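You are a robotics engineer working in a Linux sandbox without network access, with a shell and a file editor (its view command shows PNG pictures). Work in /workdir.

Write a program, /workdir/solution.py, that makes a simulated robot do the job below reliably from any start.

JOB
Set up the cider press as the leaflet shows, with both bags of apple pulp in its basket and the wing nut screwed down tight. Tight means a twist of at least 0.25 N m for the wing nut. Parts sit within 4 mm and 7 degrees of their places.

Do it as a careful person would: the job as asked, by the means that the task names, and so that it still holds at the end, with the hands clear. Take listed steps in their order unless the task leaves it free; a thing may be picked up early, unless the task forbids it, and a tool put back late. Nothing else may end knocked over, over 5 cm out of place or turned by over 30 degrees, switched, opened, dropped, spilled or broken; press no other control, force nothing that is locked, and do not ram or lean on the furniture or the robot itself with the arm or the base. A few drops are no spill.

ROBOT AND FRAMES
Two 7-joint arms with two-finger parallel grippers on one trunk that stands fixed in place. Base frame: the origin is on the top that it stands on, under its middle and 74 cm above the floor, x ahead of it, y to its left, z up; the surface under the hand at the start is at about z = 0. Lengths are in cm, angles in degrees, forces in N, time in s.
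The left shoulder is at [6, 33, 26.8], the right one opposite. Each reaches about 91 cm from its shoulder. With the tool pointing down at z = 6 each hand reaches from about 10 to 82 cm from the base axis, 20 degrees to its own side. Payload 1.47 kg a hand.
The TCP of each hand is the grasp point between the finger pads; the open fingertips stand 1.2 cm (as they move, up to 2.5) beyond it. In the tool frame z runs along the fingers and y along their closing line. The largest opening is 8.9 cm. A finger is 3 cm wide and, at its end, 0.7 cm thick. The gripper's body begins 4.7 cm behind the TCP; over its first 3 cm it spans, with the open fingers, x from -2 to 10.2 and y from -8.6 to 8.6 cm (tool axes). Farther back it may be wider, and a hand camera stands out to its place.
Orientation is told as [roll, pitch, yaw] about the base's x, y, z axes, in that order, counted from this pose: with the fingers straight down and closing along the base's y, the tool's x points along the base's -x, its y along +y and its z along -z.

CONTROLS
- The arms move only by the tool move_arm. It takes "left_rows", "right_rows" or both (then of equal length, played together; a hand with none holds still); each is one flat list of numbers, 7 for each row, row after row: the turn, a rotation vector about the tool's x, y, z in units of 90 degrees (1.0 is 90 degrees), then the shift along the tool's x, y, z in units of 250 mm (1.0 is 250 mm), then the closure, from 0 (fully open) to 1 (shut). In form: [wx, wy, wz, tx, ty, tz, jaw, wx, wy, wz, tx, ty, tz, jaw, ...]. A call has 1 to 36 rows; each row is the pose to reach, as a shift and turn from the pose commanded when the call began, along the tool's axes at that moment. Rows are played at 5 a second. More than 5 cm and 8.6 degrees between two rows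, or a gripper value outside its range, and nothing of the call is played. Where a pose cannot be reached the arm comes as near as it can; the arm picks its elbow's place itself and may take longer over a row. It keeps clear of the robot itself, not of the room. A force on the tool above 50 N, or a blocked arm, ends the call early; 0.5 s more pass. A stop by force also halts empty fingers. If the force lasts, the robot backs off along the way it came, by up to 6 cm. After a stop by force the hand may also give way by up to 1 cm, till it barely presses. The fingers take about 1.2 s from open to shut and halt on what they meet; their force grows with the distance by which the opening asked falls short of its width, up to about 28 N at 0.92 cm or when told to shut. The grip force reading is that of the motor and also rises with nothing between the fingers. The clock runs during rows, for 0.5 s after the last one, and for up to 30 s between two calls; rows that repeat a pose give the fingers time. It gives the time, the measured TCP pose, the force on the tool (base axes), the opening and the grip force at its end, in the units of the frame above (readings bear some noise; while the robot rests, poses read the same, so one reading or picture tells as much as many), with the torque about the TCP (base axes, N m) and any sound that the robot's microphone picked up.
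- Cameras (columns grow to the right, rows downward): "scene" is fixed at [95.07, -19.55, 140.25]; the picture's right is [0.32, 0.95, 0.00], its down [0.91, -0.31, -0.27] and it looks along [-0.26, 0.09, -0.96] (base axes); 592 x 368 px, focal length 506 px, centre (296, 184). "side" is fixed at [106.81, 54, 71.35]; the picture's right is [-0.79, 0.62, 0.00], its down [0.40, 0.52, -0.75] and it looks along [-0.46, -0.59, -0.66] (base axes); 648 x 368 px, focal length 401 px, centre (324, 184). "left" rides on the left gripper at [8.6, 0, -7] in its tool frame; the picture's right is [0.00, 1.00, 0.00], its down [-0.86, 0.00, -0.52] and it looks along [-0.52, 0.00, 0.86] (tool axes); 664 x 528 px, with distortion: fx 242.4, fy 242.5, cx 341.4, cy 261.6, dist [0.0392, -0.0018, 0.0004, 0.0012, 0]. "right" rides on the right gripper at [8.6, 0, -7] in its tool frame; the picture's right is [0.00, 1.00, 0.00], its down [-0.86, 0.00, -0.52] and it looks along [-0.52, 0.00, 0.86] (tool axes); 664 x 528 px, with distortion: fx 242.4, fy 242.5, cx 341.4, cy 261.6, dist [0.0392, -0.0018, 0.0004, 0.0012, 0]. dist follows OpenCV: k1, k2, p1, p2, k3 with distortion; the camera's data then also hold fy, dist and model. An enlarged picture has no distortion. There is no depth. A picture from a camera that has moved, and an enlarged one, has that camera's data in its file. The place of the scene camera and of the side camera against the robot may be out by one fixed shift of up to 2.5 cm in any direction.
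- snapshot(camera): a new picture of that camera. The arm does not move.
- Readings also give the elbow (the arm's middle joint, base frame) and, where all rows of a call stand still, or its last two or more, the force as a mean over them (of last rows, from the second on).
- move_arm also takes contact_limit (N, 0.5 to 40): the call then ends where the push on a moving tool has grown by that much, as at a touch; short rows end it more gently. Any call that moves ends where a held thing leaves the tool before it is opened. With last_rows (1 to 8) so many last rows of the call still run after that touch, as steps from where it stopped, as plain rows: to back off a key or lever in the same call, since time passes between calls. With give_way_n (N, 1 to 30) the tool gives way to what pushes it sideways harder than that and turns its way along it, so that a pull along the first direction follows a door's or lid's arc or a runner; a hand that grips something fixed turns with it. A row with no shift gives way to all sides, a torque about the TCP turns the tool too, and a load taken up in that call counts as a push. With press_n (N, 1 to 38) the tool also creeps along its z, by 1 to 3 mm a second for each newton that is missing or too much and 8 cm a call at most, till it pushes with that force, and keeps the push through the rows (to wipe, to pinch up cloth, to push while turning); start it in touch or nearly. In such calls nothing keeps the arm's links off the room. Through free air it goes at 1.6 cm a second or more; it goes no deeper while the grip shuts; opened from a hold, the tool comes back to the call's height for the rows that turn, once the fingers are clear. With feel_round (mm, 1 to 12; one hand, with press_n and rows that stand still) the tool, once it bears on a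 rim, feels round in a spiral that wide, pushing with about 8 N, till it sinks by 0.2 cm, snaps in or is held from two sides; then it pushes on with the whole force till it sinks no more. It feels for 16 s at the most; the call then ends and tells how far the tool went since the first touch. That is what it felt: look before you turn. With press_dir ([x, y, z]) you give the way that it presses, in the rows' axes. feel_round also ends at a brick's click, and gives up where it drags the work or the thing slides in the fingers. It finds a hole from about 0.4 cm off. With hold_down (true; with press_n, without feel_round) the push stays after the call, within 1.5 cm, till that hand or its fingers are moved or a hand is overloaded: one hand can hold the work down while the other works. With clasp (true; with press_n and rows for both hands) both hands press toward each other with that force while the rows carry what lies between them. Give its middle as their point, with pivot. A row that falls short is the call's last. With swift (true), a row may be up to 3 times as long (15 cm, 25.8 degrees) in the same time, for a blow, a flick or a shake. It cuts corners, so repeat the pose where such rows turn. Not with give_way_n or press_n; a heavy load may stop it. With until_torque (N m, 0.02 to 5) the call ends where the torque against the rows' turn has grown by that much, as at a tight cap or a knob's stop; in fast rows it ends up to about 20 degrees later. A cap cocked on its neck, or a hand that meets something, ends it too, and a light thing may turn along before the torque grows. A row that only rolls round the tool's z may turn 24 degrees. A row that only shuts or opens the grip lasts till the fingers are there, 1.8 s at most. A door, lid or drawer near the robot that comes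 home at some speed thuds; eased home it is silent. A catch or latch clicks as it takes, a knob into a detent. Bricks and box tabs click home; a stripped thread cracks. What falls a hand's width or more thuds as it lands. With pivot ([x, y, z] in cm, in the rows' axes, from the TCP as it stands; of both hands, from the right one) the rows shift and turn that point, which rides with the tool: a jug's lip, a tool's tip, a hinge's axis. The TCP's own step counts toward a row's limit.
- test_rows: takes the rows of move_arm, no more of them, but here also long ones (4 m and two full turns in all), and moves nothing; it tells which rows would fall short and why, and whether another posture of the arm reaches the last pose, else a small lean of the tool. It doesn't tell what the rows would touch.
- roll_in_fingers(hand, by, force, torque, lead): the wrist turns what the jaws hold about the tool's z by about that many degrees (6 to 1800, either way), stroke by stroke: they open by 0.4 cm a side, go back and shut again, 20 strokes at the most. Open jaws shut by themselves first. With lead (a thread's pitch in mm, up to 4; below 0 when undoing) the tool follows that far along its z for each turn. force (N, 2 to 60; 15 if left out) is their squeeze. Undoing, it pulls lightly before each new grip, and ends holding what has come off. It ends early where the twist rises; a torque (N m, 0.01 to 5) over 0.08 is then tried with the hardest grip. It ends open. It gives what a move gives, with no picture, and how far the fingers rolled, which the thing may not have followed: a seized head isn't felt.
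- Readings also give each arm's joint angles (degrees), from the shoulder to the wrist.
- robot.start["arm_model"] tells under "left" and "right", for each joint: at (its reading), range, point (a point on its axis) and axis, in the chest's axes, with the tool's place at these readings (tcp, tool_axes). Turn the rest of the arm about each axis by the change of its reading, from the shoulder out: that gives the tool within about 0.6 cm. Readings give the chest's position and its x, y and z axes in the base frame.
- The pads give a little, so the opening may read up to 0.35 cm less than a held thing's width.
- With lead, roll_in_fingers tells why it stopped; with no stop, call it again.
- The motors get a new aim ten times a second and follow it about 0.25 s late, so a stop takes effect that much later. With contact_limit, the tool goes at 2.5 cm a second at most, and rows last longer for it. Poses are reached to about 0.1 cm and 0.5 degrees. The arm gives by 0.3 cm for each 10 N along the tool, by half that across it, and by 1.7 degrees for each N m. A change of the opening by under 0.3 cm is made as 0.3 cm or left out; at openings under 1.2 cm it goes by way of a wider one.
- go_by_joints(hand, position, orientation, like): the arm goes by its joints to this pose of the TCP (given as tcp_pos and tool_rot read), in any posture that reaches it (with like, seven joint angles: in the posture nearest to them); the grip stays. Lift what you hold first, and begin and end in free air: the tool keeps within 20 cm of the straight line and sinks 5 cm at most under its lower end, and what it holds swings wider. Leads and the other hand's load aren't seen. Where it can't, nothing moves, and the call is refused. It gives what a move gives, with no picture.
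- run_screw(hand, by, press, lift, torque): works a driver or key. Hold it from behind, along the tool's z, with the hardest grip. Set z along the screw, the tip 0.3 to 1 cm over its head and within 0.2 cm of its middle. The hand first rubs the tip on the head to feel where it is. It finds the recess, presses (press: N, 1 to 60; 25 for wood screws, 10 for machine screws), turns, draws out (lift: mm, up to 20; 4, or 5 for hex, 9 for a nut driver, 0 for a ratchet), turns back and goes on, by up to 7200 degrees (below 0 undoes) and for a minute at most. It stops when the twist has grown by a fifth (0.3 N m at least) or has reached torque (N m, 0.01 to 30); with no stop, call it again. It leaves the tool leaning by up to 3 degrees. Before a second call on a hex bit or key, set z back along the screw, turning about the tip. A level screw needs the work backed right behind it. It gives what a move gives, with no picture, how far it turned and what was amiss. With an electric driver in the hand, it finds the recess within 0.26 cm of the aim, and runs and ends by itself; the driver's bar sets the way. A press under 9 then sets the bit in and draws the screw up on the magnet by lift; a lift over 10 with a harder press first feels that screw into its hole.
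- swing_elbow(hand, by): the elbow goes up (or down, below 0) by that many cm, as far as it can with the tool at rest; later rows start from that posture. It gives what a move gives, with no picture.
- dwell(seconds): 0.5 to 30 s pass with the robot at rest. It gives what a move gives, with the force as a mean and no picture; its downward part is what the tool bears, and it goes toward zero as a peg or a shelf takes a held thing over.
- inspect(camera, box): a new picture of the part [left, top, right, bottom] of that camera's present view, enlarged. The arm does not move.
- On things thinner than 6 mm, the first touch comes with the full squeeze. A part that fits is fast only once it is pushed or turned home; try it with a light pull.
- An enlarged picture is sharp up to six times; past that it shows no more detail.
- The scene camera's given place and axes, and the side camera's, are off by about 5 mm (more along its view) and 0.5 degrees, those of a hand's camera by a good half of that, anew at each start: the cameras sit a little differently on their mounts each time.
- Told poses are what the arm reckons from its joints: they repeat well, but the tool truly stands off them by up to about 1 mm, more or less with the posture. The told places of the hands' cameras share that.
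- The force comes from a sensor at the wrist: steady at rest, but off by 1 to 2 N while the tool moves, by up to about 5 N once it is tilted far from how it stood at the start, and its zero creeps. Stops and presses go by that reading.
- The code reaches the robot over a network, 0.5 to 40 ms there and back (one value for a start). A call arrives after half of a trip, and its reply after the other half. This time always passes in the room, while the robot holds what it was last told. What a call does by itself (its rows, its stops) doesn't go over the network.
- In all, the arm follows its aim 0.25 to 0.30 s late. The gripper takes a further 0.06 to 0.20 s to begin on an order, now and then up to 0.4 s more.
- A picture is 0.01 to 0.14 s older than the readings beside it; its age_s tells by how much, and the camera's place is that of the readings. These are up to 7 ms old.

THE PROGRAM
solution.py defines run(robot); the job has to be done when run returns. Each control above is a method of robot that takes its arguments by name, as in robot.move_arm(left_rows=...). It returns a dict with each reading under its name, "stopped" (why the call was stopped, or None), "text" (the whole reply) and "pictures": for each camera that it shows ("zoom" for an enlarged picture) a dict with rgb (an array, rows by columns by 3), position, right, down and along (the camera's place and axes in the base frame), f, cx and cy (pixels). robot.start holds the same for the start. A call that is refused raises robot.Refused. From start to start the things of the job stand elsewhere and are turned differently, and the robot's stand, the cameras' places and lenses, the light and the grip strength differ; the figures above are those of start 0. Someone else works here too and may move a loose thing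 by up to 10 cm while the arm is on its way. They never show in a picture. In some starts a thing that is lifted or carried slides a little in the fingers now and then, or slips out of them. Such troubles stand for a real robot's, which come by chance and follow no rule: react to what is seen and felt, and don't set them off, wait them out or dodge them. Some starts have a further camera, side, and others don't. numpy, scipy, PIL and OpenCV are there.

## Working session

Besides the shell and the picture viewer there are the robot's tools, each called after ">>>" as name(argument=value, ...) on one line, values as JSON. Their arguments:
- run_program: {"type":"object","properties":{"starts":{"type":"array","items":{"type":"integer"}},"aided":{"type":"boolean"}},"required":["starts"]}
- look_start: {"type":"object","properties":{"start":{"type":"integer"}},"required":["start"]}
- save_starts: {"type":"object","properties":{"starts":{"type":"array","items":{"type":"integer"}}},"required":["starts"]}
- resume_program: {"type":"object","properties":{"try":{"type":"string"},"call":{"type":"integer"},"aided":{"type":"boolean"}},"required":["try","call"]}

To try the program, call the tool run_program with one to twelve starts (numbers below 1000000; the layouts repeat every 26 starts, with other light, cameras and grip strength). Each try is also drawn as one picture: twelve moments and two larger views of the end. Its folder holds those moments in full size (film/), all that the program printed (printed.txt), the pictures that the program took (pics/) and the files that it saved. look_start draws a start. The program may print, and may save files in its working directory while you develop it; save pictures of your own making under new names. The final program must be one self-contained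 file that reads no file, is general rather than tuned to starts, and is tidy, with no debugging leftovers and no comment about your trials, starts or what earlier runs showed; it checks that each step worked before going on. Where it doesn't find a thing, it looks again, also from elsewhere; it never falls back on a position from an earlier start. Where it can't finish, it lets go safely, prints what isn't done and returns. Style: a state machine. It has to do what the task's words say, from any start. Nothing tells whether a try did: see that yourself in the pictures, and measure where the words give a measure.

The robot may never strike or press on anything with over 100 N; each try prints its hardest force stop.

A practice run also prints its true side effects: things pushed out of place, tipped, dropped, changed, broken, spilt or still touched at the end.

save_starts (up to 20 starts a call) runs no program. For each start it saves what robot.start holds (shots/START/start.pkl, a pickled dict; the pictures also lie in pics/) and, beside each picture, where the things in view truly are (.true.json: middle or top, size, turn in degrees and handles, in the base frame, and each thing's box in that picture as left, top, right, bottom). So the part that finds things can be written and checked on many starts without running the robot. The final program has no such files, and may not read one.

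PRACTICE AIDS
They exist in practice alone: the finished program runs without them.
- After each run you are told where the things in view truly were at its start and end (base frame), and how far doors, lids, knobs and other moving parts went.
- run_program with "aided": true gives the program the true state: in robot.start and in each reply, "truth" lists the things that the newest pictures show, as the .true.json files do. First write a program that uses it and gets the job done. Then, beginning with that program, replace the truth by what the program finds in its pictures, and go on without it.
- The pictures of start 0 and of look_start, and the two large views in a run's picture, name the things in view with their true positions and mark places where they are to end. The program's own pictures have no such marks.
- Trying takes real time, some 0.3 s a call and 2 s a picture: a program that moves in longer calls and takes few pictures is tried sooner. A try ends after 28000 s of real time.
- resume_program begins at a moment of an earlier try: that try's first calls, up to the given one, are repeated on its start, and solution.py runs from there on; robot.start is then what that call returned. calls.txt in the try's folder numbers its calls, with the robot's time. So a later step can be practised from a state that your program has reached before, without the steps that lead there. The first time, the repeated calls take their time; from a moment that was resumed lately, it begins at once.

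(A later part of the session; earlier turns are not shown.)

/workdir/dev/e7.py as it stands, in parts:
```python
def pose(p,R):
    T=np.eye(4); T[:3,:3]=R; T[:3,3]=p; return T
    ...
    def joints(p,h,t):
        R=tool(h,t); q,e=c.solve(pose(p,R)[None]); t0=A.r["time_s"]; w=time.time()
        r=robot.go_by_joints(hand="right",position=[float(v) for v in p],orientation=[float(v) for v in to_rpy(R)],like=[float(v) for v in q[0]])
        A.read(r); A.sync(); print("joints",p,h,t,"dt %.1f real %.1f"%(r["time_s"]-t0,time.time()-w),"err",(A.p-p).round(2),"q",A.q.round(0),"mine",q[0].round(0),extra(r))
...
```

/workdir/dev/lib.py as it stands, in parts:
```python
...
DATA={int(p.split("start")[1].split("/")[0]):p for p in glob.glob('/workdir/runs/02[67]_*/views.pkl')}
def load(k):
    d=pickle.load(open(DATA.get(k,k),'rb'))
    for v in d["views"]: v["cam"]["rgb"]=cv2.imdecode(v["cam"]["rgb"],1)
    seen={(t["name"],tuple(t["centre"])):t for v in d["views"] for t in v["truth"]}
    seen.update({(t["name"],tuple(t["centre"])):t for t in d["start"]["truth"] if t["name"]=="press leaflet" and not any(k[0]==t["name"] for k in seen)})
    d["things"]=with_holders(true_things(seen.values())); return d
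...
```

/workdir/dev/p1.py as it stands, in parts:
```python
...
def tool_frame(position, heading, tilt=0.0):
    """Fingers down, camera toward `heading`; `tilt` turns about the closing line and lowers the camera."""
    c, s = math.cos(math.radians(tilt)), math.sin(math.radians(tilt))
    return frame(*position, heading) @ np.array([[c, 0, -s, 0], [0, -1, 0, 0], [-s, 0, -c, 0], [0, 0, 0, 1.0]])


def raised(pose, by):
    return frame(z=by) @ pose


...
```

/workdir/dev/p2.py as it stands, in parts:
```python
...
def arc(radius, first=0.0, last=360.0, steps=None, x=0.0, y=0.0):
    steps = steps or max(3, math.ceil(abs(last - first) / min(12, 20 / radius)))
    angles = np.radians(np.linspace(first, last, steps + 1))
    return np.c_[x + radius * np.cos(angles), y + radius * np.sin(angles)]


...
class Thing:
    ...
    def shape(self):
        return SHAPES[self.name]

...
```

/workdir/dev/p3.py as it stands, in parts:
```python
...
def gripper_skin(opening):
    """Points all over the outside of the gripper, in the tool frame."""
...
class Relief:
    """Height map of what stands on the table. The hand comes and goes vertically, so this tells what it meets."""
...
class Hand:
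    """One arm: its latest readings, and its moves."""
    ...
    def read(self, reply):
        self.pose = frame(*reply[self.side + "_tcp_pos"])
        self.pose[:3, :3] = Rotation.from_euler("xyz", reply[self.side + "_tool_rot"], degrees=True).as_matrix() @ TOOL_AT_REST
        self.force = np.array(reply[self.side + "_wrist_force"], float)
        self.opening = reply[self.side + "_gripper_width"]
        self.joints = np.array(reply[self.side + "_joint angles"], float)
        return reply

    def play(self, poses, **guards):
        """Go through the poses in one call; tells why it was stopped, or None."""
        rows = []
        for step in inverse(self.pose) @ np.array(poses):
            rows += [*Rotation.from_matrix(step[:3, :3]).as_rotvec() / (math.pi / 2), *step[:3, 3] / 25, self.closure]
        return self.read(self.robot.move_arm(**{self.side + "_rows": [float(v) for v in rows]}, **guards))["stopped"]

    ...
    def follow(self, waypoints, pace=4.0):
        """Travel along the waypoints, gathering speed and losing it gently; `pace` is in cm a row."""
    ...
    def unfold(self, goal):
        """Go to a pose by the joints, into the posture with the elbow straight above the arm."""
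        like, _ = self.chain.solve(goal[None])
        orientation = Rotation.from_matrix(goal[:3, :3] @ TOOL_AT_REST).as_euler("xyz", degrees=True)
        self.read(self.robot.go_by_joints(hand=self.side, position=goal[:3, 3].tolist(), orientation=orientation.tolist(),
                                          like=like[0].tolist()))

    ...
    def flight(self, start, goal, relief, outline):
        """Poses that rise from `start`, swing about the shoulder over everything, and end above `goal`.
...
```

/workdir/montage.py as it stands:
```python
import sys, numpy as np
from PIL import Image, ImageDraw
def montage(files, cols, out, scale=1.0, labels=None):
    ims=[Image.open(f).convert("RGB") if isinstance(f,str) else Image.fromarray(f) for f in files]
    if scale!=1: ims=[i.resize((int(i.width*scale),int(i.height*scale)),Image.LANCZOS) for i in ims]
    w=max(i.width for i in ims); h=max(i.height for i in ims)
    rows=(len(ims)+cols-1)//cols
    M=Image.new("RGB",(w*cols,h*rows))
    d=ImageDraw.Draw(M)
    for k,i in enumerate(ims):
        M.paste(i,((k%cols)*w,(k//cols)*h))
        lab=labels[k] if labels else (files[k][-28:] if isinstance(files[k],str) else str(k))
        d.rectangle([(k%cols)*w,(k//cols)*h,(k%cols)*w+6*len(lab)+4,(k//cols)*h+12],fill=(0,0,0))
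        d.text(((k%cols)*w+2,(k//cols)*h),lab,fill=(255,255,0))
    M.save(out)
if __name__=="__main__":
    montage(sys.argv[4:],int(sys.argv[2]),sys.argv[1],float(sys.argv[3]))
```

```bash
cd /workdir; cat dev/x6.py; cat dev/x7.py; cat dev/truth.py; cat dev/t3.py dev/t11.py dev/t12.py dev/t13.py; ls runs | tail -40
```

```text
import pickle
LOG=[]
def run(robot):
    hands=[Hand(robot,"left"),Hand(robot,"right")]
    for _ in range(5):
        try: return attempt(robot,hands)
        except Trouble as e:
            print("TROUBLE",e)
            if "left the tool" not in str(e): raise
            for h in hands:
                if h.opening<8 and h.pose[2,3]<28: h.set_opening(5); h.follow([raised(h.pose,10)])
def attempt(robot,hands):
    def keep(tag,r,key,h=None):
        LOG.append(dict(tag=tag,cam=r["pictures"][key],truth=r["truth"],tool=None if h is None else h.pose.copy(),opening=None if h is None else h.opening)); return r
    def own(h,tag): return keep(tag,robot.snapshot(camera=h.side),h.side,h)
    def zoom(name,P,rad,tag):
        cam=CAMS[name]; d=np.array(P)-cam["position"]; z=d@cam["along"]; u=cam["cx"]+cam["f"]*(d@cam["right"])/z; v=cam["cy"]+cam["f"]*(d@cam["down"])/z; r=rad*cam["f"]/z
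        H,W=cam["rgb"].shape[:2]; box=[int(max(0,u-r*W/H)),int(max(0,v-r)),int(min(W,u+r*W/H)),int(min(H,v+r))]
        return keep(tag,robot.inspect(camera=name,box=box),"zoom")
    CAMS={n:robot.snapshot(camera=n)["pictures"][n] for n in ("scene","side")}
    def parkpose(h):
        s=1 if h.side=="left" else -1
        return tool_frame([*h.chain.shoulder[:2]+arc(34,8*s,8*s,1)[0],50],8*s)
    for h in hands if robot.start["time_s"]<1 else []:
        h.closure=0; h.follow([raised(h.pose,max(0,38-h.pose[2,3]))]); h.unfold(parkpose(h))
    r=keep("survey",robot.snapshot(camera="scene"),"scene")
    seen={(t["name"],tuple(t["centre"])):t for t in r["truth"]+robot.snapshot(camera="side")["truth"]}
    ts=with_holders(true_things(seen.values())); ts.append(Thing("leaflet",frame(21.3,6.5,0,-7))); pan=[t for t in ts if t.name=="pan"][0]; pan.pose=pan.pose@frame(0.02,0.07)
    for t in ts:
        if t.name in KINDS and t.pose[2,3]>3.5 and np.linalg.norm((t.pose-pan.pose)[:2,3])<9:
            t.seat=min(KINDS[t.name].seats,key=lambda s:apart(pan.pose@frame(*s),t.pose)[0]+(apart(pan.pose@frame(*s),t.pose)[1]/20 if KINDS[t.name].symmetry==1 else 0))
    def report(r,tag):
        T=true_things(r["truth"]); out=[]
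        P=([t for t in T if t.name=="pan"]+[pan])[0]
        for t in T:
            rel=inverse(P.pose)@t.pose
            if t.name!="pan" and np.linalg.norm(rel[:2,3])<10: out.append("%s(%.2f %.2f %.1f y%.0f t%d)"%(t.name[:5],*rel[:3,3],yaw_of(rel),t.tilt))
        print("  ",tag,"pan d%.2f"%apart(P.pose,pan.pose)[0]," ".join(out)); return T
    def fly(h,goal,relief,outline,pace=4):
        if abs(h.joints[2])>25:
            q=h.joints; p=h.pose; r=h.read(robot.swing_elbow(hand=h.side,by=15)); print("   swing",q.round(0),"->",h.joints.round(0),"tool moved %.2f %.1f"%apart(p,h.pose),r["text"].split("\n")[0][:80])
        way=h.flight(h.pose,goal,relief,outline)
        if way is None: raise Trouble("no way")
        h.follow(way+[goal],pace)
    last=hands[0]
    try:
      for name,kind in KINDS.items():
        if name in SKIP: continue
        while True:
            seats=[x for x in kind.seats if not any(t.name==name and t.seat==x for t in ts)]
            if not seats: break
            part=[t for t in ts if t.name==name and t.seat is None][0]
            relief=Relief([b for t in ts if t is not part for b in t.bodies()])
            plan=make_plan(part,seats,pan,hands,relief); h=plan.hand
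            full=Relief([b for t in ts for b in t.bodies()])
            if last and last is not h: fly(last,parkpose(last),full,gripper_skin(5.0))
            last=h
            h.closure=1-kind.spread/FULL_OPENING
            fly(h,raised(part.pose@plan.grip,7),full,gripper_skin(kind.spread))
            r=own(h,name+" pre")
            c=[t for t in true_things(r["truth"]) if t.name==name]
            if c:
                c=min(c,key=lambda t:apart(t.pose,part.pose)[0])
                if apart(c.pose,part.pose)[0]>0.3: print("   MOVED",apart(c.pose,part.pose)); part.pose=c.pose; continue
            take=part.pose@plan.grip
            h.settle(raised(take,3.5))
            if h.feel(take): print("   HIT on take",h.pose[:3,3]-take[:3,3])
            h.set_opening(0,1); w=h.opening
            held=inverse(h.pose)@part.pose
            h.follow([raised(h.pose,4)],2); own(h,name+" lifted")
            place=pan.pose@plan.place; out=np.r_[plan.seat[:2],0] if plan.seat[1] else frame(yaw=plan.seat[3])[:3,0]; out=pan.pose[:3,:3]@out/np.linalg.norm(out)
            top=SPINDLE_TOP+1.2-plan.seat[2] if name!="staple" else 4.5
            put=place@inverse(held); over=frame(*out*kind.aside)@raised(put,top)
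            fly(h,over,relief,load_outline(name,held,kind.width),3); h.settle(over)
            print("   w %.2f -> %.2f"%(w,h.opening),"F",h.force); r=own(h,name+" over")
            c=[t for t in true_things(r["truth"]) if t.name==name and apart(t.pose,h.pose@held)[0]<3]
            if c:
                err=(c[0].pose-h.pose@held)[:3,3]; print("   in hand err",err.round(2),"tilt",c[0].tilt)
                if np.linalg.norm(err)>0.3: put=frame(*-err)@put; h.settle(frame(*-err)@over)
            if kind.aside:
                if h.feel(frame(*out*kind.aside)@raised(put,3.0 if name=="basket half" else 0.8)): print("   HIT aside")
                h.settle(raised(put,3.0 if name=="basket half" else 0.8),0.5)
            hit=h.feel(raised(put,kind.drop if kind.drop else -0.5),4)
            print("   down hit",hit,"left",(h.pose-put)[:3,3].round(2),"F",h.force)
            own(h,name+" down")
            if name=="wing nut": return screw(robot,h)
            h.set_opening(kind.release,3)
            h.follow([raised(h.pose,3)],1.5); h.follow([raised(h.pose,max(2,26-h.pose[2,3]))])
            part.pose=place; part.seat=plan.seat
            own(h,name+" done"); report(zoom("side",pan.pose[:3,3]+[0,0,13],15,name+" done"),"done")
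    finally:
        pickle.dump(LOG,open("views.pkl","wb"))
SKIP=()
def screw(robot,h):
    s=h.side
    def rep(tag,r):
        if s+"_tcp_pos" in r: h.read(r)
        T=[t for t in r.get("truth",[]) if t["name"]=="wing nut"]
        print(tag,"|",{k:v for k,v in r.items() if k in("stopped","time_s","fingers rolled","strokes")},"| tcp",h.pose[:3,3].round(2),"hd %.0f tilt %.0f"%(heading_of(h.pose),tilt_of(h.pose)),"w",h.opening,"F",h.force,"T",r.get(s+"_wrist_torque"),"q7",h.joints[6],[(t["centre"],t["yaw"],t["tilt"]) for t in T])
    def look(tag): rep(tag,robot.snapshot(camera="side"))
    look("start")
    r=robot.roll_in_fingers(hand=s,by=180,force=15,torque=0.4,lead=3); print(r["text"].split("chest axes")[1], list(r)); rep("r1",r); look("a")
    r=robot.roll_in_fingers(hand=s,by=360,force=15,torque=0.4,lead=3); rep("r2",r); look("b")
    r=robot.roll_in_fingers(hand=s,by=1800,force=15,torque=0.4,lead=3); print(r["text"].split("chest axes")[1]); rep("r3",r); look("c")
import pickle
LOG=[]
def run(robot):
    hands=[Hand(robot,"left"),Hand(robot,"right")]
    def campose(c):
        T=np.eye(4); T[:3]=np.c_[c["right"],c["down"],c["along"],c["position"]]; return T
    MOUNT={h.side:inverse(h.pose)@campose(robot.start["pictures"][h.side]) for h in hands}
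    def keep(tag,r,h=None):
        p=dict(r["pictures"]["zoom"]); p["rgb"]=cv2.imencode(".png",p["rgb"])[1]
        LOG.append(dict(tag=tag,cam=p,truth=r["truth"],side=h and h.side,tool=None if h is None else h.pose.copy(),opening=None if h is None else h.opening)); return r
    def look(h,pts,tag,pad=2.5):
        c=robot.start["pictures"][h.side]; P=moved(inverse(h.pose@MOUNT[h.side]),np.concatenate([pts+d for d in np.r_[np.eye(3),-np.eye(3)]*pad]))
        xy=P[:,:2]/P[:,2:]; uv=xy*(1+c["dist"][0]*(xy**2).sum(1,keepdims=True))*c["f"]+[c["cx"],c["cy"]]
        H,W=c["rgb"].shape[:2]; lo,hi=uv.min(0),uv.max(0); mid=(lo+hi)/2; half=max((hi-lo)/[W,H])/2*np.array([W,H])
        box=np.clip(np.r_[mid-half,mid+half],0,[W,H,W,H]).round().astype(int).tolist()
        return keep(tag,robot.inspect(camera=h.side,box=box),h)
    def parkpose(h):
        s=1 if h.side=="left" else -1
        return tool_frame([*h.chain.shoulder[:2]+arc(34,8*s,8*s,1)[0],50],8*s)
    def fly(h,goal,relief,outline,pace=4.5):
        if abs(h.joints[2])>25: h.read(robot.swing_elbow(hand=h.side,by=15))
        way=h.flight(h.pose,goal,relief,outline)
        if way is None: raise Trouble("no way")
        h.follow(way+[goal],pace)
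    try:
        for h in hands:
            h.closure=0; h.follow([raised(h.pose,max(0,38-h.pose[2,3]))]); h.unfold(parkpose(h))
        H,W=robot.start["pictures"]["scene"]["rgb"].shape[:2]; seen={}
        for i in range(3):
            for j in range(3):
                r=keep("mosaic",robot.inspect(camera="scene",box=[max(0,W*i//3-2),max(0,H*j//3-2),min(W,W*(i+1)//3+2),min(H,H*(j+1)//3+2)]))
                seen.update({(t["name"],tuple(t["centre"])):t for t in r["truth"]})
        seen.update({(t["name"],tuple(t["centre"])):t for t in robot.start["truth"] if t["name"]=="press leaflet" and not any(k[0]==t["name"] for k in seen)})
        ts=with_holders(true_things(seen.values())); pan=[t for t in ts if t.name=="pan"][0]
        print(len(ts),"things", [t.name for t in ts].count("leaflet"))
        full=Relief([b for t in ts for b in t.bodies()]); plans=[]
        for part in ts:
            if part.name in KINDS:
                try: plans.append((part,make_plan(part,KINDS[part.name].seats,pan,hands,Relief([b for t in ts if t is not part for b in t.bodies()]))))
                except Trouble as e: print(e)
        for h in hands:
            out=pan.pose[:3,3]-h.chain.shoulder; b=math.degrees(math.atan2(out[1],out[0]))
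            for dh,tilt,side,z in ((-110,0,0,31),(0,0,10,33),(0,-20,0,30),(0,15,0,36),(0,0,-10,33),(110,0,0,31)):
                g=tool_frame([0,0,0],b+dh,tilt); cam=(g@MOUNT[h.side])[:3,3]
                want=(frame(*pan.pose[:2,3],z+7,b+dh)@frame(5+0.35*tilt,side))[:3,3]
                g[:3,3]=want-cam
                try: fly(h,g,full,gripper_skin(8.8))
                except Trouble as e: print("pan view",dh,tilt,e); continue
                look(h,np.concatenate(pan.bodies()),"pan",1.5)
            for part,plan in sorted([p for p in plans if p[1].hand is h],key=lambda p:abs(p[0].pose[1,3])):
                kind=KINDS[part.name]; h.closure=1-kind.spread/FULL_OPENING
                try: fly(h,raised(part.pose@plan.grip,7),full,gripper_skin(kind.spread))
                except Trouble as e: print(part.name,e); continue
                look(h,np.concatenate(part.bodies()),part.name+" pre")
            h.closure=0; fly(h,parkpose(h),full,gripper_skin(8.8))
    finally:
        st={k:v for k,v in robot.start.items()}
        pickle.dump(dict(start=st,views=LOG),open("views.pkl","wb"))


# ---- dev only: poses from the practice aid
TRUE_NAMES={"press pan":("pan",-90,0.51),"drain plate":("drain plate",0,0),"basket half":("basket half",90,3.55),"lock staple":("staple",-90,0),
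 "apple pulp bag":("bag",90,2.95),"half-moon plate":("half-moon plate",90,2.95),"press block":("block",-90,0),"thrust plate":("thrust plate",0,0),
 "brass washer":("washer",-90,0),"wing nut":("wing nut",0,0),"press leaflet":("leaflet",-90,0)}
def true_things(truth):
    out=[]
    for t in truth:
        if t["name"] not in TRUE_NAMES: continue
        n,dy,off=TRUE_NAMES[t["name"]]
        z=0 if n in("pan","leaflet") else t["centre"][2]-t["size"][2]/2
        th=Thing(n,frame(*t["centre"][:2],z,t["yaw"]+dy)@frame(-off)); th.tilt=t["tilt"]; out.append(th)
    return out
def with_holders(ts):
    return ts+[Thing(t.name+" holder",t.pose.copy()) for t in ts if t.name in("staple","washer") and t.pose[2,3]<3]
def start_truth(i):
    import json,pickle
    s=pickle.load(open(f'/workdir/shots/{i}/start.pkl','rb')); seen={}
    for c in s['pictures']:
        for t in json.load(open(f'/workdir/shots/{i}/pics/000_{c}.true.json'))['things']: seen[(t['name'],tuple(t['centre']))]=t
    return s,true_things(seen.values())
exec(open('/workdir/dev/lib.py').read())
def circ(name,r):
    s=Shape(); s.mark(arc(r),0); s.body(arc(.01,steps=3),-50,-49); SHAPES[name]=s
RES={}
G=dict(ro=9.1,zt=5.9,ri=8.68,rf=8.23,zf=4.5,rt=.6,ztop=22.3,rs=.7,lr=7.55,lw=.35,lh=.8)
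for k in sorted(DATA):
    d=load(k)
    pan=[t for t in d["things"] if t.name=="pan"][0]; p0=pan.pose
    vs=[v for v in d["views"] if v["tag"]=="pan"]; V=[hand_view(v) for v in vs]
    circ("ro",G["ro"]);circ("ri",G["ri"]);circ("rf",G["rf"]);circ("rt",G["rt"])
    s=Shape(); s.drum(G["rs"],10,22.2); s.edges=s.edges[np.abs(s.edges[:,1,2])>.9]; s.bodies=[s.bodies[0]*[.9,.9,1]]; SHAPES["sp"]=s
    s=Shape(); s.wall(G["ri"]+.05,G["ro"]-.05,4.5,G["zt"]-.1); SHAPES["occ"]=s
    T={n:Thing(n,p0) for n in ("ro","ri","rf","rt","sp","occ")}
    def sc(a): return np.diag([a,a,1,1.])
    def arrange(x):
        P=p0@nudge([x[12],x[13],0,0,0,x[14]])
        T["ro"].pose=P@frame(z=G["zt"]+x[15])@sc(1+x[16]/G["ro"]); T["ri"].pose=P@frame(z=G["zt"]+x[15])@sc(1+x[17]/G["ri"])
        T["rf"].pose=P@frame(z=G["zf"]+x[18])@sc(1+x[19]/G["rf"]); T["rt"].pose=P@frame(z=G["ztop"]+x[20])@sc(1+x[21]/G["rt"]); T["sp"].pose=P@sc(1+x[22]/G["rs"]); T["occ"].pose=P
        for v,w in zip(vs,V): w.pose=w.told@nudge(x[:6] if v["side"]=="left" else x[6:12])
        return [(w,T[n]) for w in V for n in ("ro","ri","rf","rt","sp")]
    x,s=fit(arrange,[.3,.3,.3,.3,.3,.3]*2+[.3,.3,0]+[.02,.01,.01,.001,.01,.05,.02,.02],(.6,.5,.4,.3,.25,.2,.15,.1,.1,.08,.06,.06),[T["occ"]])
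    print(k,"%.2f"%s,x[:6],x[6:12],x[12:14],"|",x[15:]+[G[n] for n in("zt","ro","ri","zf","rf","ztop","rt","rs")])
    RES[k]=(x,T["occ"].pose)
pickle.dump(RES,open('dev/cal.pkl','wb'))
exec(open('/workdir/dev/lib.py').read())
OFF=pickle.load(open('dev/scenepose.pkl','rb'))
C=[(x,y) for x in (22,46,70,94) for y in (-60,-36,-12,12,36,60)]
for k in [int(a) for a in sys.argv[1].split(",")]:
    d=load(k); V=scene_of(d); V.pose=OFF[k]; line=[]
    for n,z,N in (("pan",0,1),("drain plate",.4,1),("basket half",.4,2),("staple with holder",.6,2),("bag",.4,2),("half-moon plate",.4,2),("block",.4,2),("thrust plate",.4,1),("washer with holder",1.2,1),("wing nut",.4,1)):
        t0=time.time(); R=search(V,n,C,12,z,count=10); T=[t for t in d["things"] if t.name==n.replace(" with holder","")]
        def ok(a,b): g,an=apart(a.pose,b.pose); sy=SHAPES[n].symmetry; return g<1 and abs(wrap(an*sy))/sy<8
        hit=[max([s for s,a in R if ok(a,b)]+[0]) for b in T]; wrong=max([s for s,a in R if not any(ok(a,b) for b in T)]+[0])
        line.append("%s %s/%.2f %.0fs"%(n[:5],",".join("%.2f"%h for h in hit),wrong,time.time()-t0))
    print(k," | ".join(line),flush=True)
exec(open('/workdir/dev/lib.py').read())
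OFF=pickle.load(open('dev/scenepose.pkl','rb')); out=[]
for k in (26,28,29,30,32,33,35,37,34):
    d=load(k); V=scene_of(d); V.pose=OFF[k]; T=[t for t in d["things"] if t.name=="leaflet"]
    im=V.rgb.astype(np.uint8)
    for t in T:
        for u in V.project(moved(t.pose,V.edges(t)[0])): cv2.circle(im,(int(u[0]),int(u[1])),3,(0,255,0),-1)
        print(k,np.median(sample(V.tones,V.project(moved(t.pose,np.array([p for c,p in t.shape.patches])))),0))
    out.append(cv2.resize(im,(592,368),interpolation=cv2.INTER_AREA))
montage(out,3,'v/a.png',1)
exec(open('/workdir/dev/lib.py').read())
for k in sorted(DATA):
    d=pickle.load(open(DATA[k],'rb')); seq=[("start",d["start"]["truth"],None)]+[(v["tag"],v["truth"],v) for v in d["views"]]; last=None; out=[]
    for i,(tag,tr,v) in enumerate(seq):
        for t in tr:
            if t["name"]=="press leaflet" and (t["centre"],t["yaw"])!=last: last=(t["centre"],t["yaw"]); out.append((i,tag,v and v["side"],*last))
    print(k,d["start"]["left_joint angles"],out)
d=pickle.load(open(DATA[26],'rb')); m=d["start"]["arm_model"]
for s in m: print(s,{k:np.round(v,2).tolist() for k,v in m[s].items() if k in("at","point","axis","range")})
002_start0
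003_start1
004_start10
005_start10
006_start10
007_start10
008_start10
009_start10
010_start10
011_start10
012_start10
013_start10
014_start10
015_start10
016_start10
017_start10
018_start10
019_start10
020_start10
021_start10
022_start10
023_start10
024_start10
025_start10
026_start26
026_start29
027_start27
027_start28
027_start30
027_start32
027_start33
027_start34
027_start35
027_start37
```

View /workdir/start0/pics/000_scene.png

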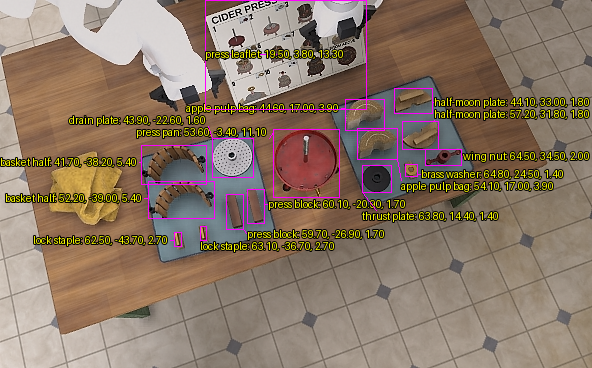

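View /workdir/start0/pics/000_side.png

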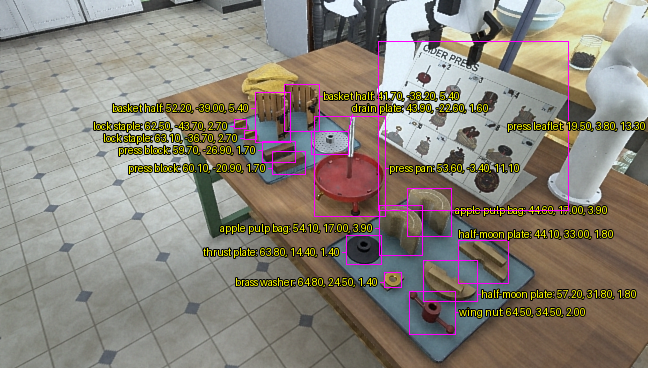

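```bash
cd /workdir; ls shots; cat > dev/t14.py <<'E'
exec(open('/workdir/dev/lib.py').read())
import json
for i in sorted(int(x) for x in os.listdir('shots')):
    seen={}
    for f in glob.glob(f'shots/{i}/pics/*.true.json'):
        for t in json.load(open(f))['things']: seen[(t['name'],tuple(t['centre']))]=t
    s=pickle.load(open(f'shots/{i}/start.pkl','rb'))
    L=[t for t in seen.values() if t['name']=='press leaflet']; P=[t for t in seen.values() if t['name']=='press pan']
    print(i,[(t['centre'],t['size'],t['yaw'],t['tilt']) for t in L],[(t['centre'],t['yaw']) for t in P],np.round(s['pictures']['scene']['position']),s['pictures']['scene']['rgb'].shape,round(s['pictures']['scene']['f']),'side' in s['pictures'], np.round(s['arm_model']['left']['point'][0],1), s['chest position'])
d=pickle.load(open(DATA[26],'rb')); m=d["start"]["arm_model"]
for s in m: print(s,{k:np.round(v,2).tolist() for k,v in m[s].items() if k in("at","point","axis","range")})
E
python dev/t14.py
```

```text
0
1
10
11
12
2
3
4
5
6
7
8
9
0 [([19.5, 3.8, 13.3], [42.0, 19.3, 26.5], 92.0, 0)] [([53.6, -3.4, 11.1], 91.0)] [ 95. -20. 140.] (368, 592, 3) 506 True [ 6. 33.  0.] [0.0, 0.01, 26.82]
1 [([21.2, -6.0, 13.3], [42.0, 19.3, 26.5], 91.0, 0)] [([52.0, 6.6, 11.1], 94.0)] [ 93.   6. 106.] (368, 592, 3) 506 True [ 6. 33.  0.] [0.01, -0.0, 26.8]
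2 [([19.8, 2.0, 13.3], [42.0, 19.3, 26.5], 80.0, 0)] [([52.5, 12.3, 11.1], 91.0)] [ 78.   7. 114.] (368, 592, 3) 442 True [ 6. 33.  0.] [-0.01, 0.01, 26.82]
3 [([19.2, -2.4, 13.3], [42.0, 19.3, 26.5], 92.0, 0)] [([47.5, -3.8, 11.1], 87.0)] [ 89.  12. 107.] (368, 592, 3) 415 True [ 6. 33.  0.] [-0.0, 0.0, 26.8]
4 [([18.2, 5.4, 13.3], [42.0, 19.3, 26.5], 85.0, 0)] [([54.4, 17.0, 11.1], 90.0)] [ 76. -10. 108.] (368, 592, 3) 339 True [ 6. 33.  0.] [-0.0, 0.0, 26.83]
5 [([48.7, -18.6, 10.1], [42.0, 19.3, 26.5], 149.0, 112)] [([54.0, 0.4, 11.1], 137.0)] [ 47. -22. 149.] (368, 592, 3) 506 True [ 6. 33.  0.] [-0.01, -0.01, 26.81]
6 [] [([52.7, -2.5, 11.1], 86.0)] [ 70.  -2. 114.] (368, 592, 3) 323 True [ 6. 33.  0.] [-0.01, -0.01, 26.8]
7 [([20.5, 4.4, 13.3], [42.0, 19.3, 26.5], 77.0, 0)] [([51.9, 3.0, 11.1], 90.0)] [ 91.  19. 115.] (368, 592, 3) 309 True [ 6. 33.  0.] [-0.0, 0.0, 26.81]
8 [] [([54.7, 7.2, 11.1], 89.0)] [ 83.   8. 109.] (368, 592, 3) 456 True [ 6. 33.  0.] [0.0, 0.0, 26.79]
9 [] [([52.4, -14.2, 11.1], 90.0)] [ 88.   5. 111.] (368, 592, 3) 382 True [ 6. 33.  0.] [-0.01, -0.01, 26.79]
10 [([19.9, 5.7, 13.3], [42.0, 19.3, 26.5], 87.0, 0)] [([54.5, 1.7, 11.1], 92.0)] [ 73. -23. 109.] (368, 592, 3) 325 True [ 6. 33.  0.] [0.01, -0.01, 26.81]
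11 [] [([46.3, -0.4, 11.1], 135.0)] [ 61. -22. 120.] (368, 592, 3) 400 True [ 6. 33.  0.] [-0.01, 0.01, 26.8]
12 [([17.3, -4.1, 13.3], [42.0, 19.3, 26.5], 87.0, 0)] [([48.6, 7.9, 11.1], 87.0)] [ 81.  34. 106.] (368, 592, 3) 352 True [ 6. 33.  0.] [0.0, -0.0, 26.82]
left {'at': [39.87, -12.88, -1.46, 116.15, -0.38, 76.79, -141.6], 'range': [[-175.0, 175.0], [-116.0, 118.0], [-175.0, 175.0], [-3.0, 181.0], [-175.0, 175.0], [-95.0, 178.0], [-175.0, 175.0]], 'point': [[6.0, 33.0, 0.0], [6.0, 33.0, 0.0], [0.99, 37.19, 28.57], [5.0, 34.01, 29.74], [32.5, 12.17, 29.41], [32.5, 12.17, 29.41], [38.44, 7.45, 19.71]], 'axis': [[0.0, 0.0, -1.0], [0.64, 0.77, 0.0], [0.17, -0.14, -0.97], [0.62, 0.78, -0.01], [-0.76, 0.61, 0.23], [0.62, 0.78, 0.0], [0.0, -0.0, 1.0]]}
right {'at': [72.68, -44.53, -41.83, 127.97, -27.89, 88.51, -138.94], 'range': [[-175.0, 175.0], [-116.0, 118.0], [-175.0, 175.0], [-3.0, 181.0], [-175.0, 175.0], [-95.0, 178.0], [-175.0, 175.0]], 'point': [[6.0, -33.0, 0.0], [6.0, -33.0, 0.0], [-0.12, -52.61, 20.89], [4.06, -50.99, 23.64], [32.43, -31.17, 29.57], [32.43, -31.17, 29.57], [38.16, -26.19, 19.86]], 'axis': [[0.0, 0.0, 1.0], [-0.95, 0.3, 0.0], [-0.21, -0.67, 0.71], [-0.57, 0.68, 0.47], [0.76, 0.66, -0.03], [-0.66, 0.76, 0.0], [-0.0, -0.0, -1.0]]}
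```

```bash
cd /workdir; ls runs/026_start26; head -c 2500 runs/026_start26/calls.txt; echo; cat runs/026_start26/printed.txt | head -30; grep -h swing runs/02*/printed.txt | head -20
```

```text
calls.txt
film
film.png
pics
printed.txt
solution.py
views.pkl
1 1.4 s move_arm
2 5.0 s go_by_joints
3 7.2 s move_arm
4 10.8 s go_by_joints
5 10.8 s inspect
6 10.9 s inspect
7 10.9 s inspect
8 10.9 s inspect
9 11.0 s inspect
10 11.0 s inspect
11 11.1 s inspect
12 11.1 s inspect
13 11.1 s inspect
14 23.7 s move_arm
15 23.8 s inspect
16 27.8 s move_arm
17 27.8 s inspect
18 29.4 s move_arm
19 29.4 s inspect
20 31.1 s move_arm
21 31.1 s inspect
22 35.1 s move_arm
23 35.2 s inspect
24 38.0 s move_arm
25 38.0 s inspect
26 41.5 s move_arm
27 41.5 s inspect
28 43.1 s move_arm
29 43.1 s inspect
30 46.4 s move_arm
31 46.4 s inspect
32 50.0 s move_arm
33 50.0 s inspect
34 50.9 s swing_elbow
35 56.7 s move_arm
36 56.8 s inspect
37 58.8 s move_arm
38 58.8 s inspect
39 62.9 s move_arm
40 66.0 s move_arm
41 66.1 s inspect
42 70.2 s move_arm
43 70.3 s inspect
44 71.2 s swing_elbow
45 73.6 s move_arm
46 73.6 s inspect
47 74.5 s swing_elbow
48 75.4 s swing_elbow
49 77.0 s move_arm
50 77.0 s inspect
51 77.9 s swing_elbow
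52 81.9 s move_arm
53 82.0 s inspect
54 83.2 s swing_elbow
55 88.2 s move_arm
56 88.2 s inspect
57 92.2 s move_arm
58 92.2 s inspect
59 96.2 s move_arm
60 96.2 s inspect
61 97.9 s move_arm
62 97.9 s inspect
63 101.5 s move_arm
64 101.6 s inspect
65 103.2 s move_arm
66 103.2 s inspect
67 106.8 s move_arm
68 106.8 s inspect
69 110.2 s move_arm

19 things 1
   plan drain plate right cost 2.6 take h 100 t 37 put h 106 (0, 0, 4.5, 0)
   plan basket half right cost 6.9 take h -95 t -22 put h -89 (0, 0, 4.5, 180)
   plan staple right cost 3.3 take h -5 t -0 put h 1 (0, 8, 11.3, 0)
   plan bag left cost 3.9 take h 90 t 10 put h 91 (0, 0, 5.1, 180)
   plan half-moon plate left cost 4.0 take h 90 t 15 put h 91 (0, 0, 12.1, 180)
   plan block right cost 5.8 take h -5 t -0 put h 1 (0, 2.4, 14.9, 0)
   plan basket half right cost 7.3 take h -95 t -22 put h -89 (0, 0, 4.5, 180)
   plan staple right cost 3.3 take h -5 t -0 put h 1 (0, 8, 11.3, 0)
   plan bag left cost 4.2 take h 90 t 10 put h 91 (0, 0, 5.1, 180)
   plan half-moon plate left cost 4.6 take h -79 t -22 put h -89 (0, 0, 12.1, 0)
   plan block right cost 5.9 take h -5 t -0 put h 1 (0, 2.4, 14.9, 0)
   plan thrust plate left cost 3.5 take h 8 t -0 put h 1 (0, 0, 17.5, 0)
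   plan washer left cost 5.6 take h 15 t -10 put h 16 (0, 0, 19.5, 0)
   plan wing nut left cost 3.7 take h 90 t -0 put h 31 (0, 0, 19.9, 0)
pan view 0 15 no way
pan view 0 15 no way
   swing [  2.  51.  70.  56. -49. 100. -33.] -> [ 17.  37.  32.  58. -21.  91. -44.] tool moved 0.05 0.1 time_s: 216.8
   swing [ 17.  31.  35.  74. -26.  92. -36.] -> [ 25.  28.  23.  75. -20.  90. -39.] tool moved 0.02 0.1 time_s: 244.9
   swing [-17.  13.  30. 134. -20.  25.  26.] -> [-17.  13.  30. 134. -20.  25.  26.] tool moved 0.02 0.0 time_s: 292.1
   swing [  6.  18.  42.  96. -23.  64.  53.] -> [ 30.  14.  13.  97. -13.  61.  46.] tool moved 0.06 0.1 time_s: 311.0
   swing [12. 21. 26. 87. -9. 74. 72.] -> [12. 21. 26. 87. -9. 74. 72.] tool moved 0.05 0.1 time_s: 364.4
```

```bash
cd /workdir; cat > dev/x8.py <<'E'
def run(robot):
    hands=[Hand(robot,"left"),Hand(robot,"right")]
    def P(h,r,b,z,roll=0,tilt=0): return tool_frame([*h.chain.shoulder[:2]+arc(r,b,b,1)[0],z],b+roll,tilt)
    T=[0]
    def log(h,tag):
        r=robot.dwell(seconds=0.5); print("%-22s"%tag,h.joints.round(0),"dt %.1f"%(r["time_s"]-T[0]-.5),r[h.side+"_elbow"]); T[0]=r["time_s"]
    relief=Relief([])
    for h in hands:
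        h.follow([raised(h.pose,max(0,38-h.pose[2,3]))]); h.unfold(P(h,34,0,50)); log(h,"park")
    robot.inspect(camera="scene",box=[0,0,592,200]); robot.snapshot(camera="side")
    for h in hands:
        s=1 if h.side=="left" else -1
        def go(tag,*a):
            g=P(h,*a); h.follow(h.flight(h.pose,g,relief,gripper_skin(5.0))+[g],4); log(h,tag)
        def re(*a): h.unfold(P(h,*a)); log(h,"  unfold")
        h.play([h.pose]*15); log(h,"still")
        go("out",55,0,38); go("roll+120",55,0,38,120); go("roll 0",55,0,38); go("roll-120",55,0,38,-120); re(55,0,38,-120); go("roll0",55,0,38); re(55,0,38)
        go("swing in",55,-40*s,38); go("back",55,0,38); re(55,0,38)
        go("in",38,0,38); go("roll+120",38,0,38,120); go("roll0",38,0,38); re(38,0,38); go("down",38,0,20); go("up",38,0,38); go("out",55,0,38); re(55,0,38)
        re(55,-40*s,38,120); re(40,10*s,38,-90,20);  re(34,0,50)
E
cat dev/p1.py dev/p2.py dev/p3.py dev/x8.py > solution.py
```

```text
(no output)
```

>>> run_program(starts=[36])

```text
start 36: the program ran to its end; ended at 176 s after 96 calls; force stops 0; side effects: none; picture: runs/028_start36/film.png
truly, at the start (base frame, cm): press pan middle [54.5, 1.7, 11.1], turned 92.0 degrees; drain plate middle [40.7, -19.7, 1.6], turned 93.0 degrees; basket half middle [40.6, -35.4, 5.4], turned 93.0 degrees; lock staple middle [62.0, -38.0, 2.7], turned 93.0 degrees; apple pulp bag middle [44.6, 22.0, 3.9], turned 90.0 degrees; half-moon plate middle [44.1, 38.0, 1.8], turned 90.0 degrees; press block middle [56.9, -21.8, 1.7], turned 93.0 degrees; basket half middle [51.1, -34.8, 5.4], turned 93.0 degrees; lock staple middle [61.6, -31.0, 2.7], turned 93.0 degrees; apple pulp bag middle [54.1, 22.0, 3.9], turned 90.0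 degrees; half-moon plate middle [53.1, 38.0, 1.8], turned 90.0 degrees; press block middle [56.5, -15.8, 1.7], turned 93.0 degrees; thrust plate middle [64.8, 20.5, 1.4], turned 90.0 degrees; brass washer middle [64.8, 29.5, 1.4], turned 90.0 degrees; wing nut middle [64.5, 39.5, 2.0], turned 90.0 degrees; basket tray middle [50.3, -28.7, 1.5], turned 93.0 degrees
truly, at the end (base frame, cm): press pan middle [54.5, 1.7, 11.1], turned 92.0 degrees; drain plate middle [40.7, -19.7, 1.6], turned 93.0 degrees; basket half middle [40.6, -35.4, 5.4], turned 93.0 degrees; lock staple middle [62.0, -38.0, 2.7], turned 93.0 degrees; apple pulp bag middle [44.6, 22.0, 3.9], turned 90.0 degrees; half-moon plate middle [44.1, 38.0, 1.8], turned 90.0 degrees; press block middle [56.9, -21.8, 1.7], turned 93.0 degrees; basket half middle [51.1, -34.8, 5.4], turned 93.0 degrees; lock staple middle [61.6, -31.0, 2.7], turned 93.0 degrees; apple pulp bag middle [54.1, 22.0, 3.9], turned 90.0 degrees; half-moon plate middle [53.1, 38.0, 1.8], turned 90.0 degrees; press block middle [56.5, -15.8, 1.7], turned 93.0 degrees; thrust plate middle [64.8, 20.5, 1.4], turned 90.0 degrees; brass washer middle [64.8, 29.5, 1.4], turned 90.0 degrees; wing nut middle [64.5, 39.5, 2.0], turned 90.0 degrees
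wn                   [  2. -15.  -1. 138.  -1.  58.   0.] dt 2.4 [3.3, 33.2, 56.4]
up                     [  1. -18.  -1. 110.  -0.  88.   0.] dt 2.5 [1.79, 33.19, 56.29]
out                    [ 1. 17. -1. 70.  0. 93. -0.] dt 2.5 [19.5, 32.8, 53.31]
  unfold               [ 1. 17. -1. 70.  0. 93. -0.] dt 1.2 [19.61, 32.9, 53.31]
  unfold               [ 37.  17.   4.  70.  -1.  93. 120.] dt 3.6 [16.6, 24.49, 53.32]
  unfold               [  3. -13.  -1. 107. -20.  90. -77.] dt 5.1 [4.6, 33.08, 56.49]
  unfold               [ -1. -17.   1.  88.   0. 109.  -0.] dt 2.7 [2.4, 32.8, 56.3]
still                  [  1. -17.  -0.  88.  -0. 109.   0.] dt 4.1 [2.4, -33.1, 56.39]
out                    [ 0. 17. -1. 71.  0. 92. -0.] dt 2.9 [19.39, -33.01, 53.39]
roll+120               [  -9.   17.   12.   70.   -4.   93. -118.] dt 4.6 [19.6, -34.09, 53.29]
roll 0                 [ 0. 17. -0. 70.  0. 93.  0.] dt 4.9 [19.51, -33.01, 53.3]
roll-120               [ 10.  17. -13.  71.   4.  93. 118.] dt 4.7 [19.51, -31.91, 53.3]
  unfold               [ -0.  17.   0.  70.  -0.  93. 120.] dt 1.5 [19.61, -33.0, 53.31]
roll0                  [-9. 17. 12. 70. -3. 93.  2.] dt 4.6 [19.57, -34.1, 53.2]
  unfold               [-2. 17.  3. 70. -1. 93.  0.] dt 1.5 [19.6, -33.28, 53.29]
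swing in               [25. 18. 21. 71. -7. 93.  4.] dt 3.5 [17.59, -25.71, 53.19]
back                   [-2. 17.  2. 70. -0. 93.  0.] dt 3.6 [19.8, -33.3, 53.18]
  unfold               [-2. 17.  2. 70. -0. 93.  0.] dt 1.3 [19.5, -33.3, 53.29]
in                     [ -2. -18.   2. 110.   0.  88.  -0.] dt 2.5 [2.0, -32.7, 56.3]
roll+120               [  15.  -19.  -12.  110.   -4.   88. -116.] dt 4.8 [1.9, -35.21, 56.18]
roll0                  [ -2. -18.   2. 110.   0.  88.  -0.] dt 4.9 [1.82, -32.71, 56.31]
  unfold               [ -2. -18.   2. 110.   0.  88.  -0.] dt 1.3 [1.82, -32.71, 56.31]
down                   [ -2. -16.   2. 138.   1.  58.  -1.] dt 2.4 [3.2, -32.78, 56.41]
up                     [ -2. -18.   1. 110.   0.  88.  -0.] dt 2.5 [2.02, -32.71, 56.28]
out                    [-1. 17.  2. 70. -1. 93.  0.] dt 2.5 [19.48, -33.12, 53.32]
  unfold               [-1. 17.  2. 71. -1. 93.  1.] dt 1.2 [19.48, -33.12, 53.32]
  unfold               [  38.   17.    3.   70.   -1.   93. -120.] dt 3.6 [16.5, -24.49, 53.3]
  unfold               [-21. -13.  -1. 107.  19.  90.  78.] dt 5.1 [4.59, -32.5, 56.51]
  unfold               [ -1. -17.   0.  88.   0. 109.  -0.] dt 2.8 [2.62, -32.89, 56.42]
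```

```bash
cd /workdir; head -24 runs/028_start36/printed.txt; ls runs/028_start36/pics runs/028_start36/film; python -c "
from montage import montage
import glob,cv2
f=sorted(glob.glob('runs/028_start36/pics/*.png')); print(f)
ims=[cv2.imread(x)[...,::-1] for x in f if 'zoom' in x or 'side' in x][-2:]
montage([cv2.resize(i,(900,int(900*i.shape[0]/i.shape[1]))) for i in ims],1,'v/a.png',1)"
```

```text
park                   [  2. -17.  -1.  88.  -1. 109.   1.] dt 5.8 [2.5, 33.3, 56.41]
park                   [  0. -17.  -0.  88.  -0. 109.   0.] dt 5.5 [2.4, -33.1, 56.39]
still                  [  2. -17.  -1.  88.  -1. 109.   1.] dt 4.1 [2.5, 33.3, 56.41]
out                    [ 2. 17. -2. 70.  1. 93. -0.] dt 3.1 [19.49, 32.78, 53.31]
roll+120               [ 11.  17. -14.  71.   4.  93. 118.] dt 4.8 [19.52, 31.7, 53.3]
roll 0                 [ 1. 17. -2. 70.  1. 93. -0.] dt 4.9 [19.6, 32.91, 53.3]
roll-120               [  -9.   17.   11.   70.   -3.   93. -118.] dt 4.7 [19.49, 33.99, 53.31]
  unfold               [  -4.   17.    5.   70.   -1.   93. -119.] dt 1.5 [19.5, 33.39, 53.29]
roll0                  [  8.  17. -11.  70.   3.  93.  -2.] dt 4.8 [19.6, 32.0, 53.31]
  unfold               [ 2. 17. -2. 70.  1. 92. -0.] dt 1.5 [19.49, 32.79, 53.31]
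swing in               [28. 17. 16. 71. -5. 93.  3.] dt 3.5 [17.23, 25.42, 53.3]
back                   [ 1. 17. -2. 70.  1. 93. -0.] dt 3.5 [19.61, 32.9, 53.31]
  unfold               [ 1. 17. -2. 70.  1. 93. -0.] dt 1.2 [19.61, 32.9, 53.31]
in                     [  2. -18.  -1. 110.  -0.  88.   0.] dt 2.5 [1.98, 33.3, 56.3]
roll+120               [-15. -19.  12. 110.   4.  88. 117.] dt 4.9 [1.89, 30.69, 56.2]
roll0                  [  2. -18.  -1. 111.  -0.  88.   0.] dt 4.8 [1.81, 33.3, 56.31]
  unfold               [  2. -18.  -1. 111.  -0.  88.   0.] dt 1.3 [1.81, 33.3, 56.31]
down                   [  2. -15.  -1. 138.  -1.  58.   0.] dt 2.4 [3.3, 33.2, 56.4]
up                     [  1. -18.  -1. 110.  -0.  88.   0.] dt 2.5 [1.79, 33.19, 56.29]
out                    [ 1. 17. -1. 70.  0. 93. -0.] dt 2.5 [19.5, 32.8, 53.31]
  unfold               [ 1. 17. -1. 70.  0. 93. -0.] dt 1.2 [19.61, 32.9, 53.31]
  unfold               [ 37.  17.   4.  70.  -1.  93. 120.] dt 3.6 [16.6, 24.49, 53.32]
  unfold               [  3. -13.  -1. 107. -20.  90. -77.] dt 5.1 [4.6, 33.08, 56.49]
  unfold               [ -1. -17.   1.  88.   0. 109.  -0.] dt 2.7 [2.4, 32.8, 56.3]
runs/028_start36/film:
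00_0s.png
01_11s.png
02_30s.png
03_43s.png
04_54s.png
05_74s.png
06_86s.png
07_107s.png
08_119s.png
09_134s.png
10_161s.png
11_176s.png

runs/028_start36/pics:
000_left.json
000_left.png
000_right.json
000_right.png
000_scene.json
000_scene.png
000_side.json
000_side.png
009_zoom.json
009_zoom.png
010_side.json
010_side.png
['runs/028_start36/pics/000_left.png', 'runs/028_start36/pics/000_right.png', 'runs/028_start36/pics/000_scene.png', 'runs/028_start36/pics/000_side.png', 'runs/028_start36/pics/009_zoom.png', 'runs/028_start36/pics/010_side.png']
```

View /workdir/v/a.png

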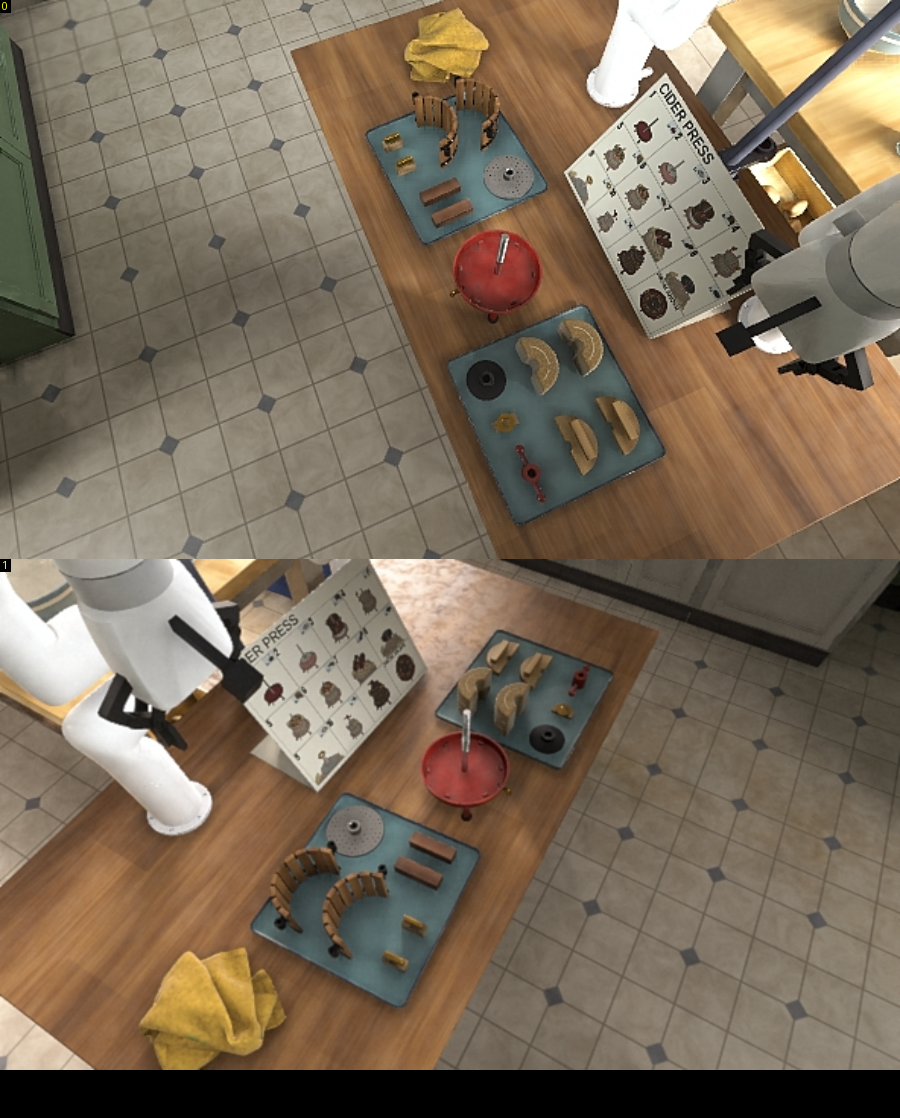

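```bash
cd /workdir
cat > dev/t15.py <<'E'
exec(open('/workdir/dev/lib.py').read())
for k in sorted(DATA):
    d=pickle.load(open(DATA[k],'rb')); seen=[]; out=[]
    for i,v in enumerate(d["views"]):
        for t in v["truth"]:
            if not any(n==t["name"] and np.linalg.norm(np.array(c)-t["centre"])<.3 for n,c in seen):
                seen.append((t["name"],t["centre"]))
                if i>9: out.append((i,v["tag"],t["name"],t["centre"],t["yaw"]))
    print(k,len(seen),out)
print(sorted({n for n,c in seen}))
E
python dev/t15.py; cat > dev/t16.py <<'E'
from montage import montage
import cv2,sys
montage([cv2.imread(f'shots/{i}/pics/000_scene.png')[...,::-1] for i in (11,5,4,9)],2,'v/a.png',1)
E
PYTHONPATH=. python dev/t16.py
```

```text
26 19 [(11, 'pan', 'press leaflet', [19.5, 3.8, 13.3], 92.0), (13, 'pan', 'basket tray', [52.2, -32.8, 1.5], 85.0), (21, 'pan', 'press leaflet', [20.3, 1.3, 13.3], 92.0)]
27 18 [(11, 'pan', 'press leaflet', [21.2, -6.0, 13.3], 91.0), (25, 'pan', 'basket tray', [49.9, -22.6, 1.5], 88.0)]
28 18 [(11, 'pan', 'press leaflet', [19.8, 2.0, 13.3], 80.0), (24, 'pan', 'basket tray', [55.2, -16.8, 1.5], 92.0)]
29 18 [(10, 'pan', 'pulp tray', [55.0, 25.5, 0.6], 90.0), (25, 'pan', 'basket tray', [55.7, -32.6, 1.5], 91.0)]
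30 18 [(11, 'pan', 'press leaflet', [18.2, 5.4, 13.3], 85.0), (14, 'pan', 'basket tray', [50.1, -13.2, 1.5], 94.0)]
32 18 [(11, 'pan', 'press leaflet', [21.2, 1.1, 13.3], 84.0), (24, 'pan', 'basket tray', [53.3, -32.9, 1.5], 87.0)]
33 18 [(11, 'pan', 'press leaflet', [20.5, 4.4, 13.3], 77.0), (24, 'pan', 'basket tray', [56.3, -30.1, 1.5], 92.0)]
34 18 [(11, 'pan', 'press leaflet', [18.6, -1.6, 13.3], 96.0), (24, 'pan', 'basket tray', [55.5, -24.0, 1.5], 91.0)]
35 18 [(10, 'pan', 'press leaflet', [20.7, -0.5, 13.3], 78.0), (22, 'pan', 'basket tray', [54.6, -42.8, 1.5], 88.0)]
37 18 [(13, 'pan', 'press leaflet', [20.0, -23.1, 13.3], 132.0), (26, 'block pre', 'basket tray', [68.9, -23.3, 1.5], 128.0)]
['apple pulp bag', 'basket half', 'basket tray', 'brass washer', 'drain plate', 'half-moon plate', 'lock staple', 'press block', 'press leaflet', 'press pan', 'pulp tray', 'thrust plate', 'wing nut']Traceback (most recent call last):
  File "/workdir/dev/t16.py", line 2, in <module>
    import cv2,sys
ModuleNotFoundError: No module named 'cv2'
```

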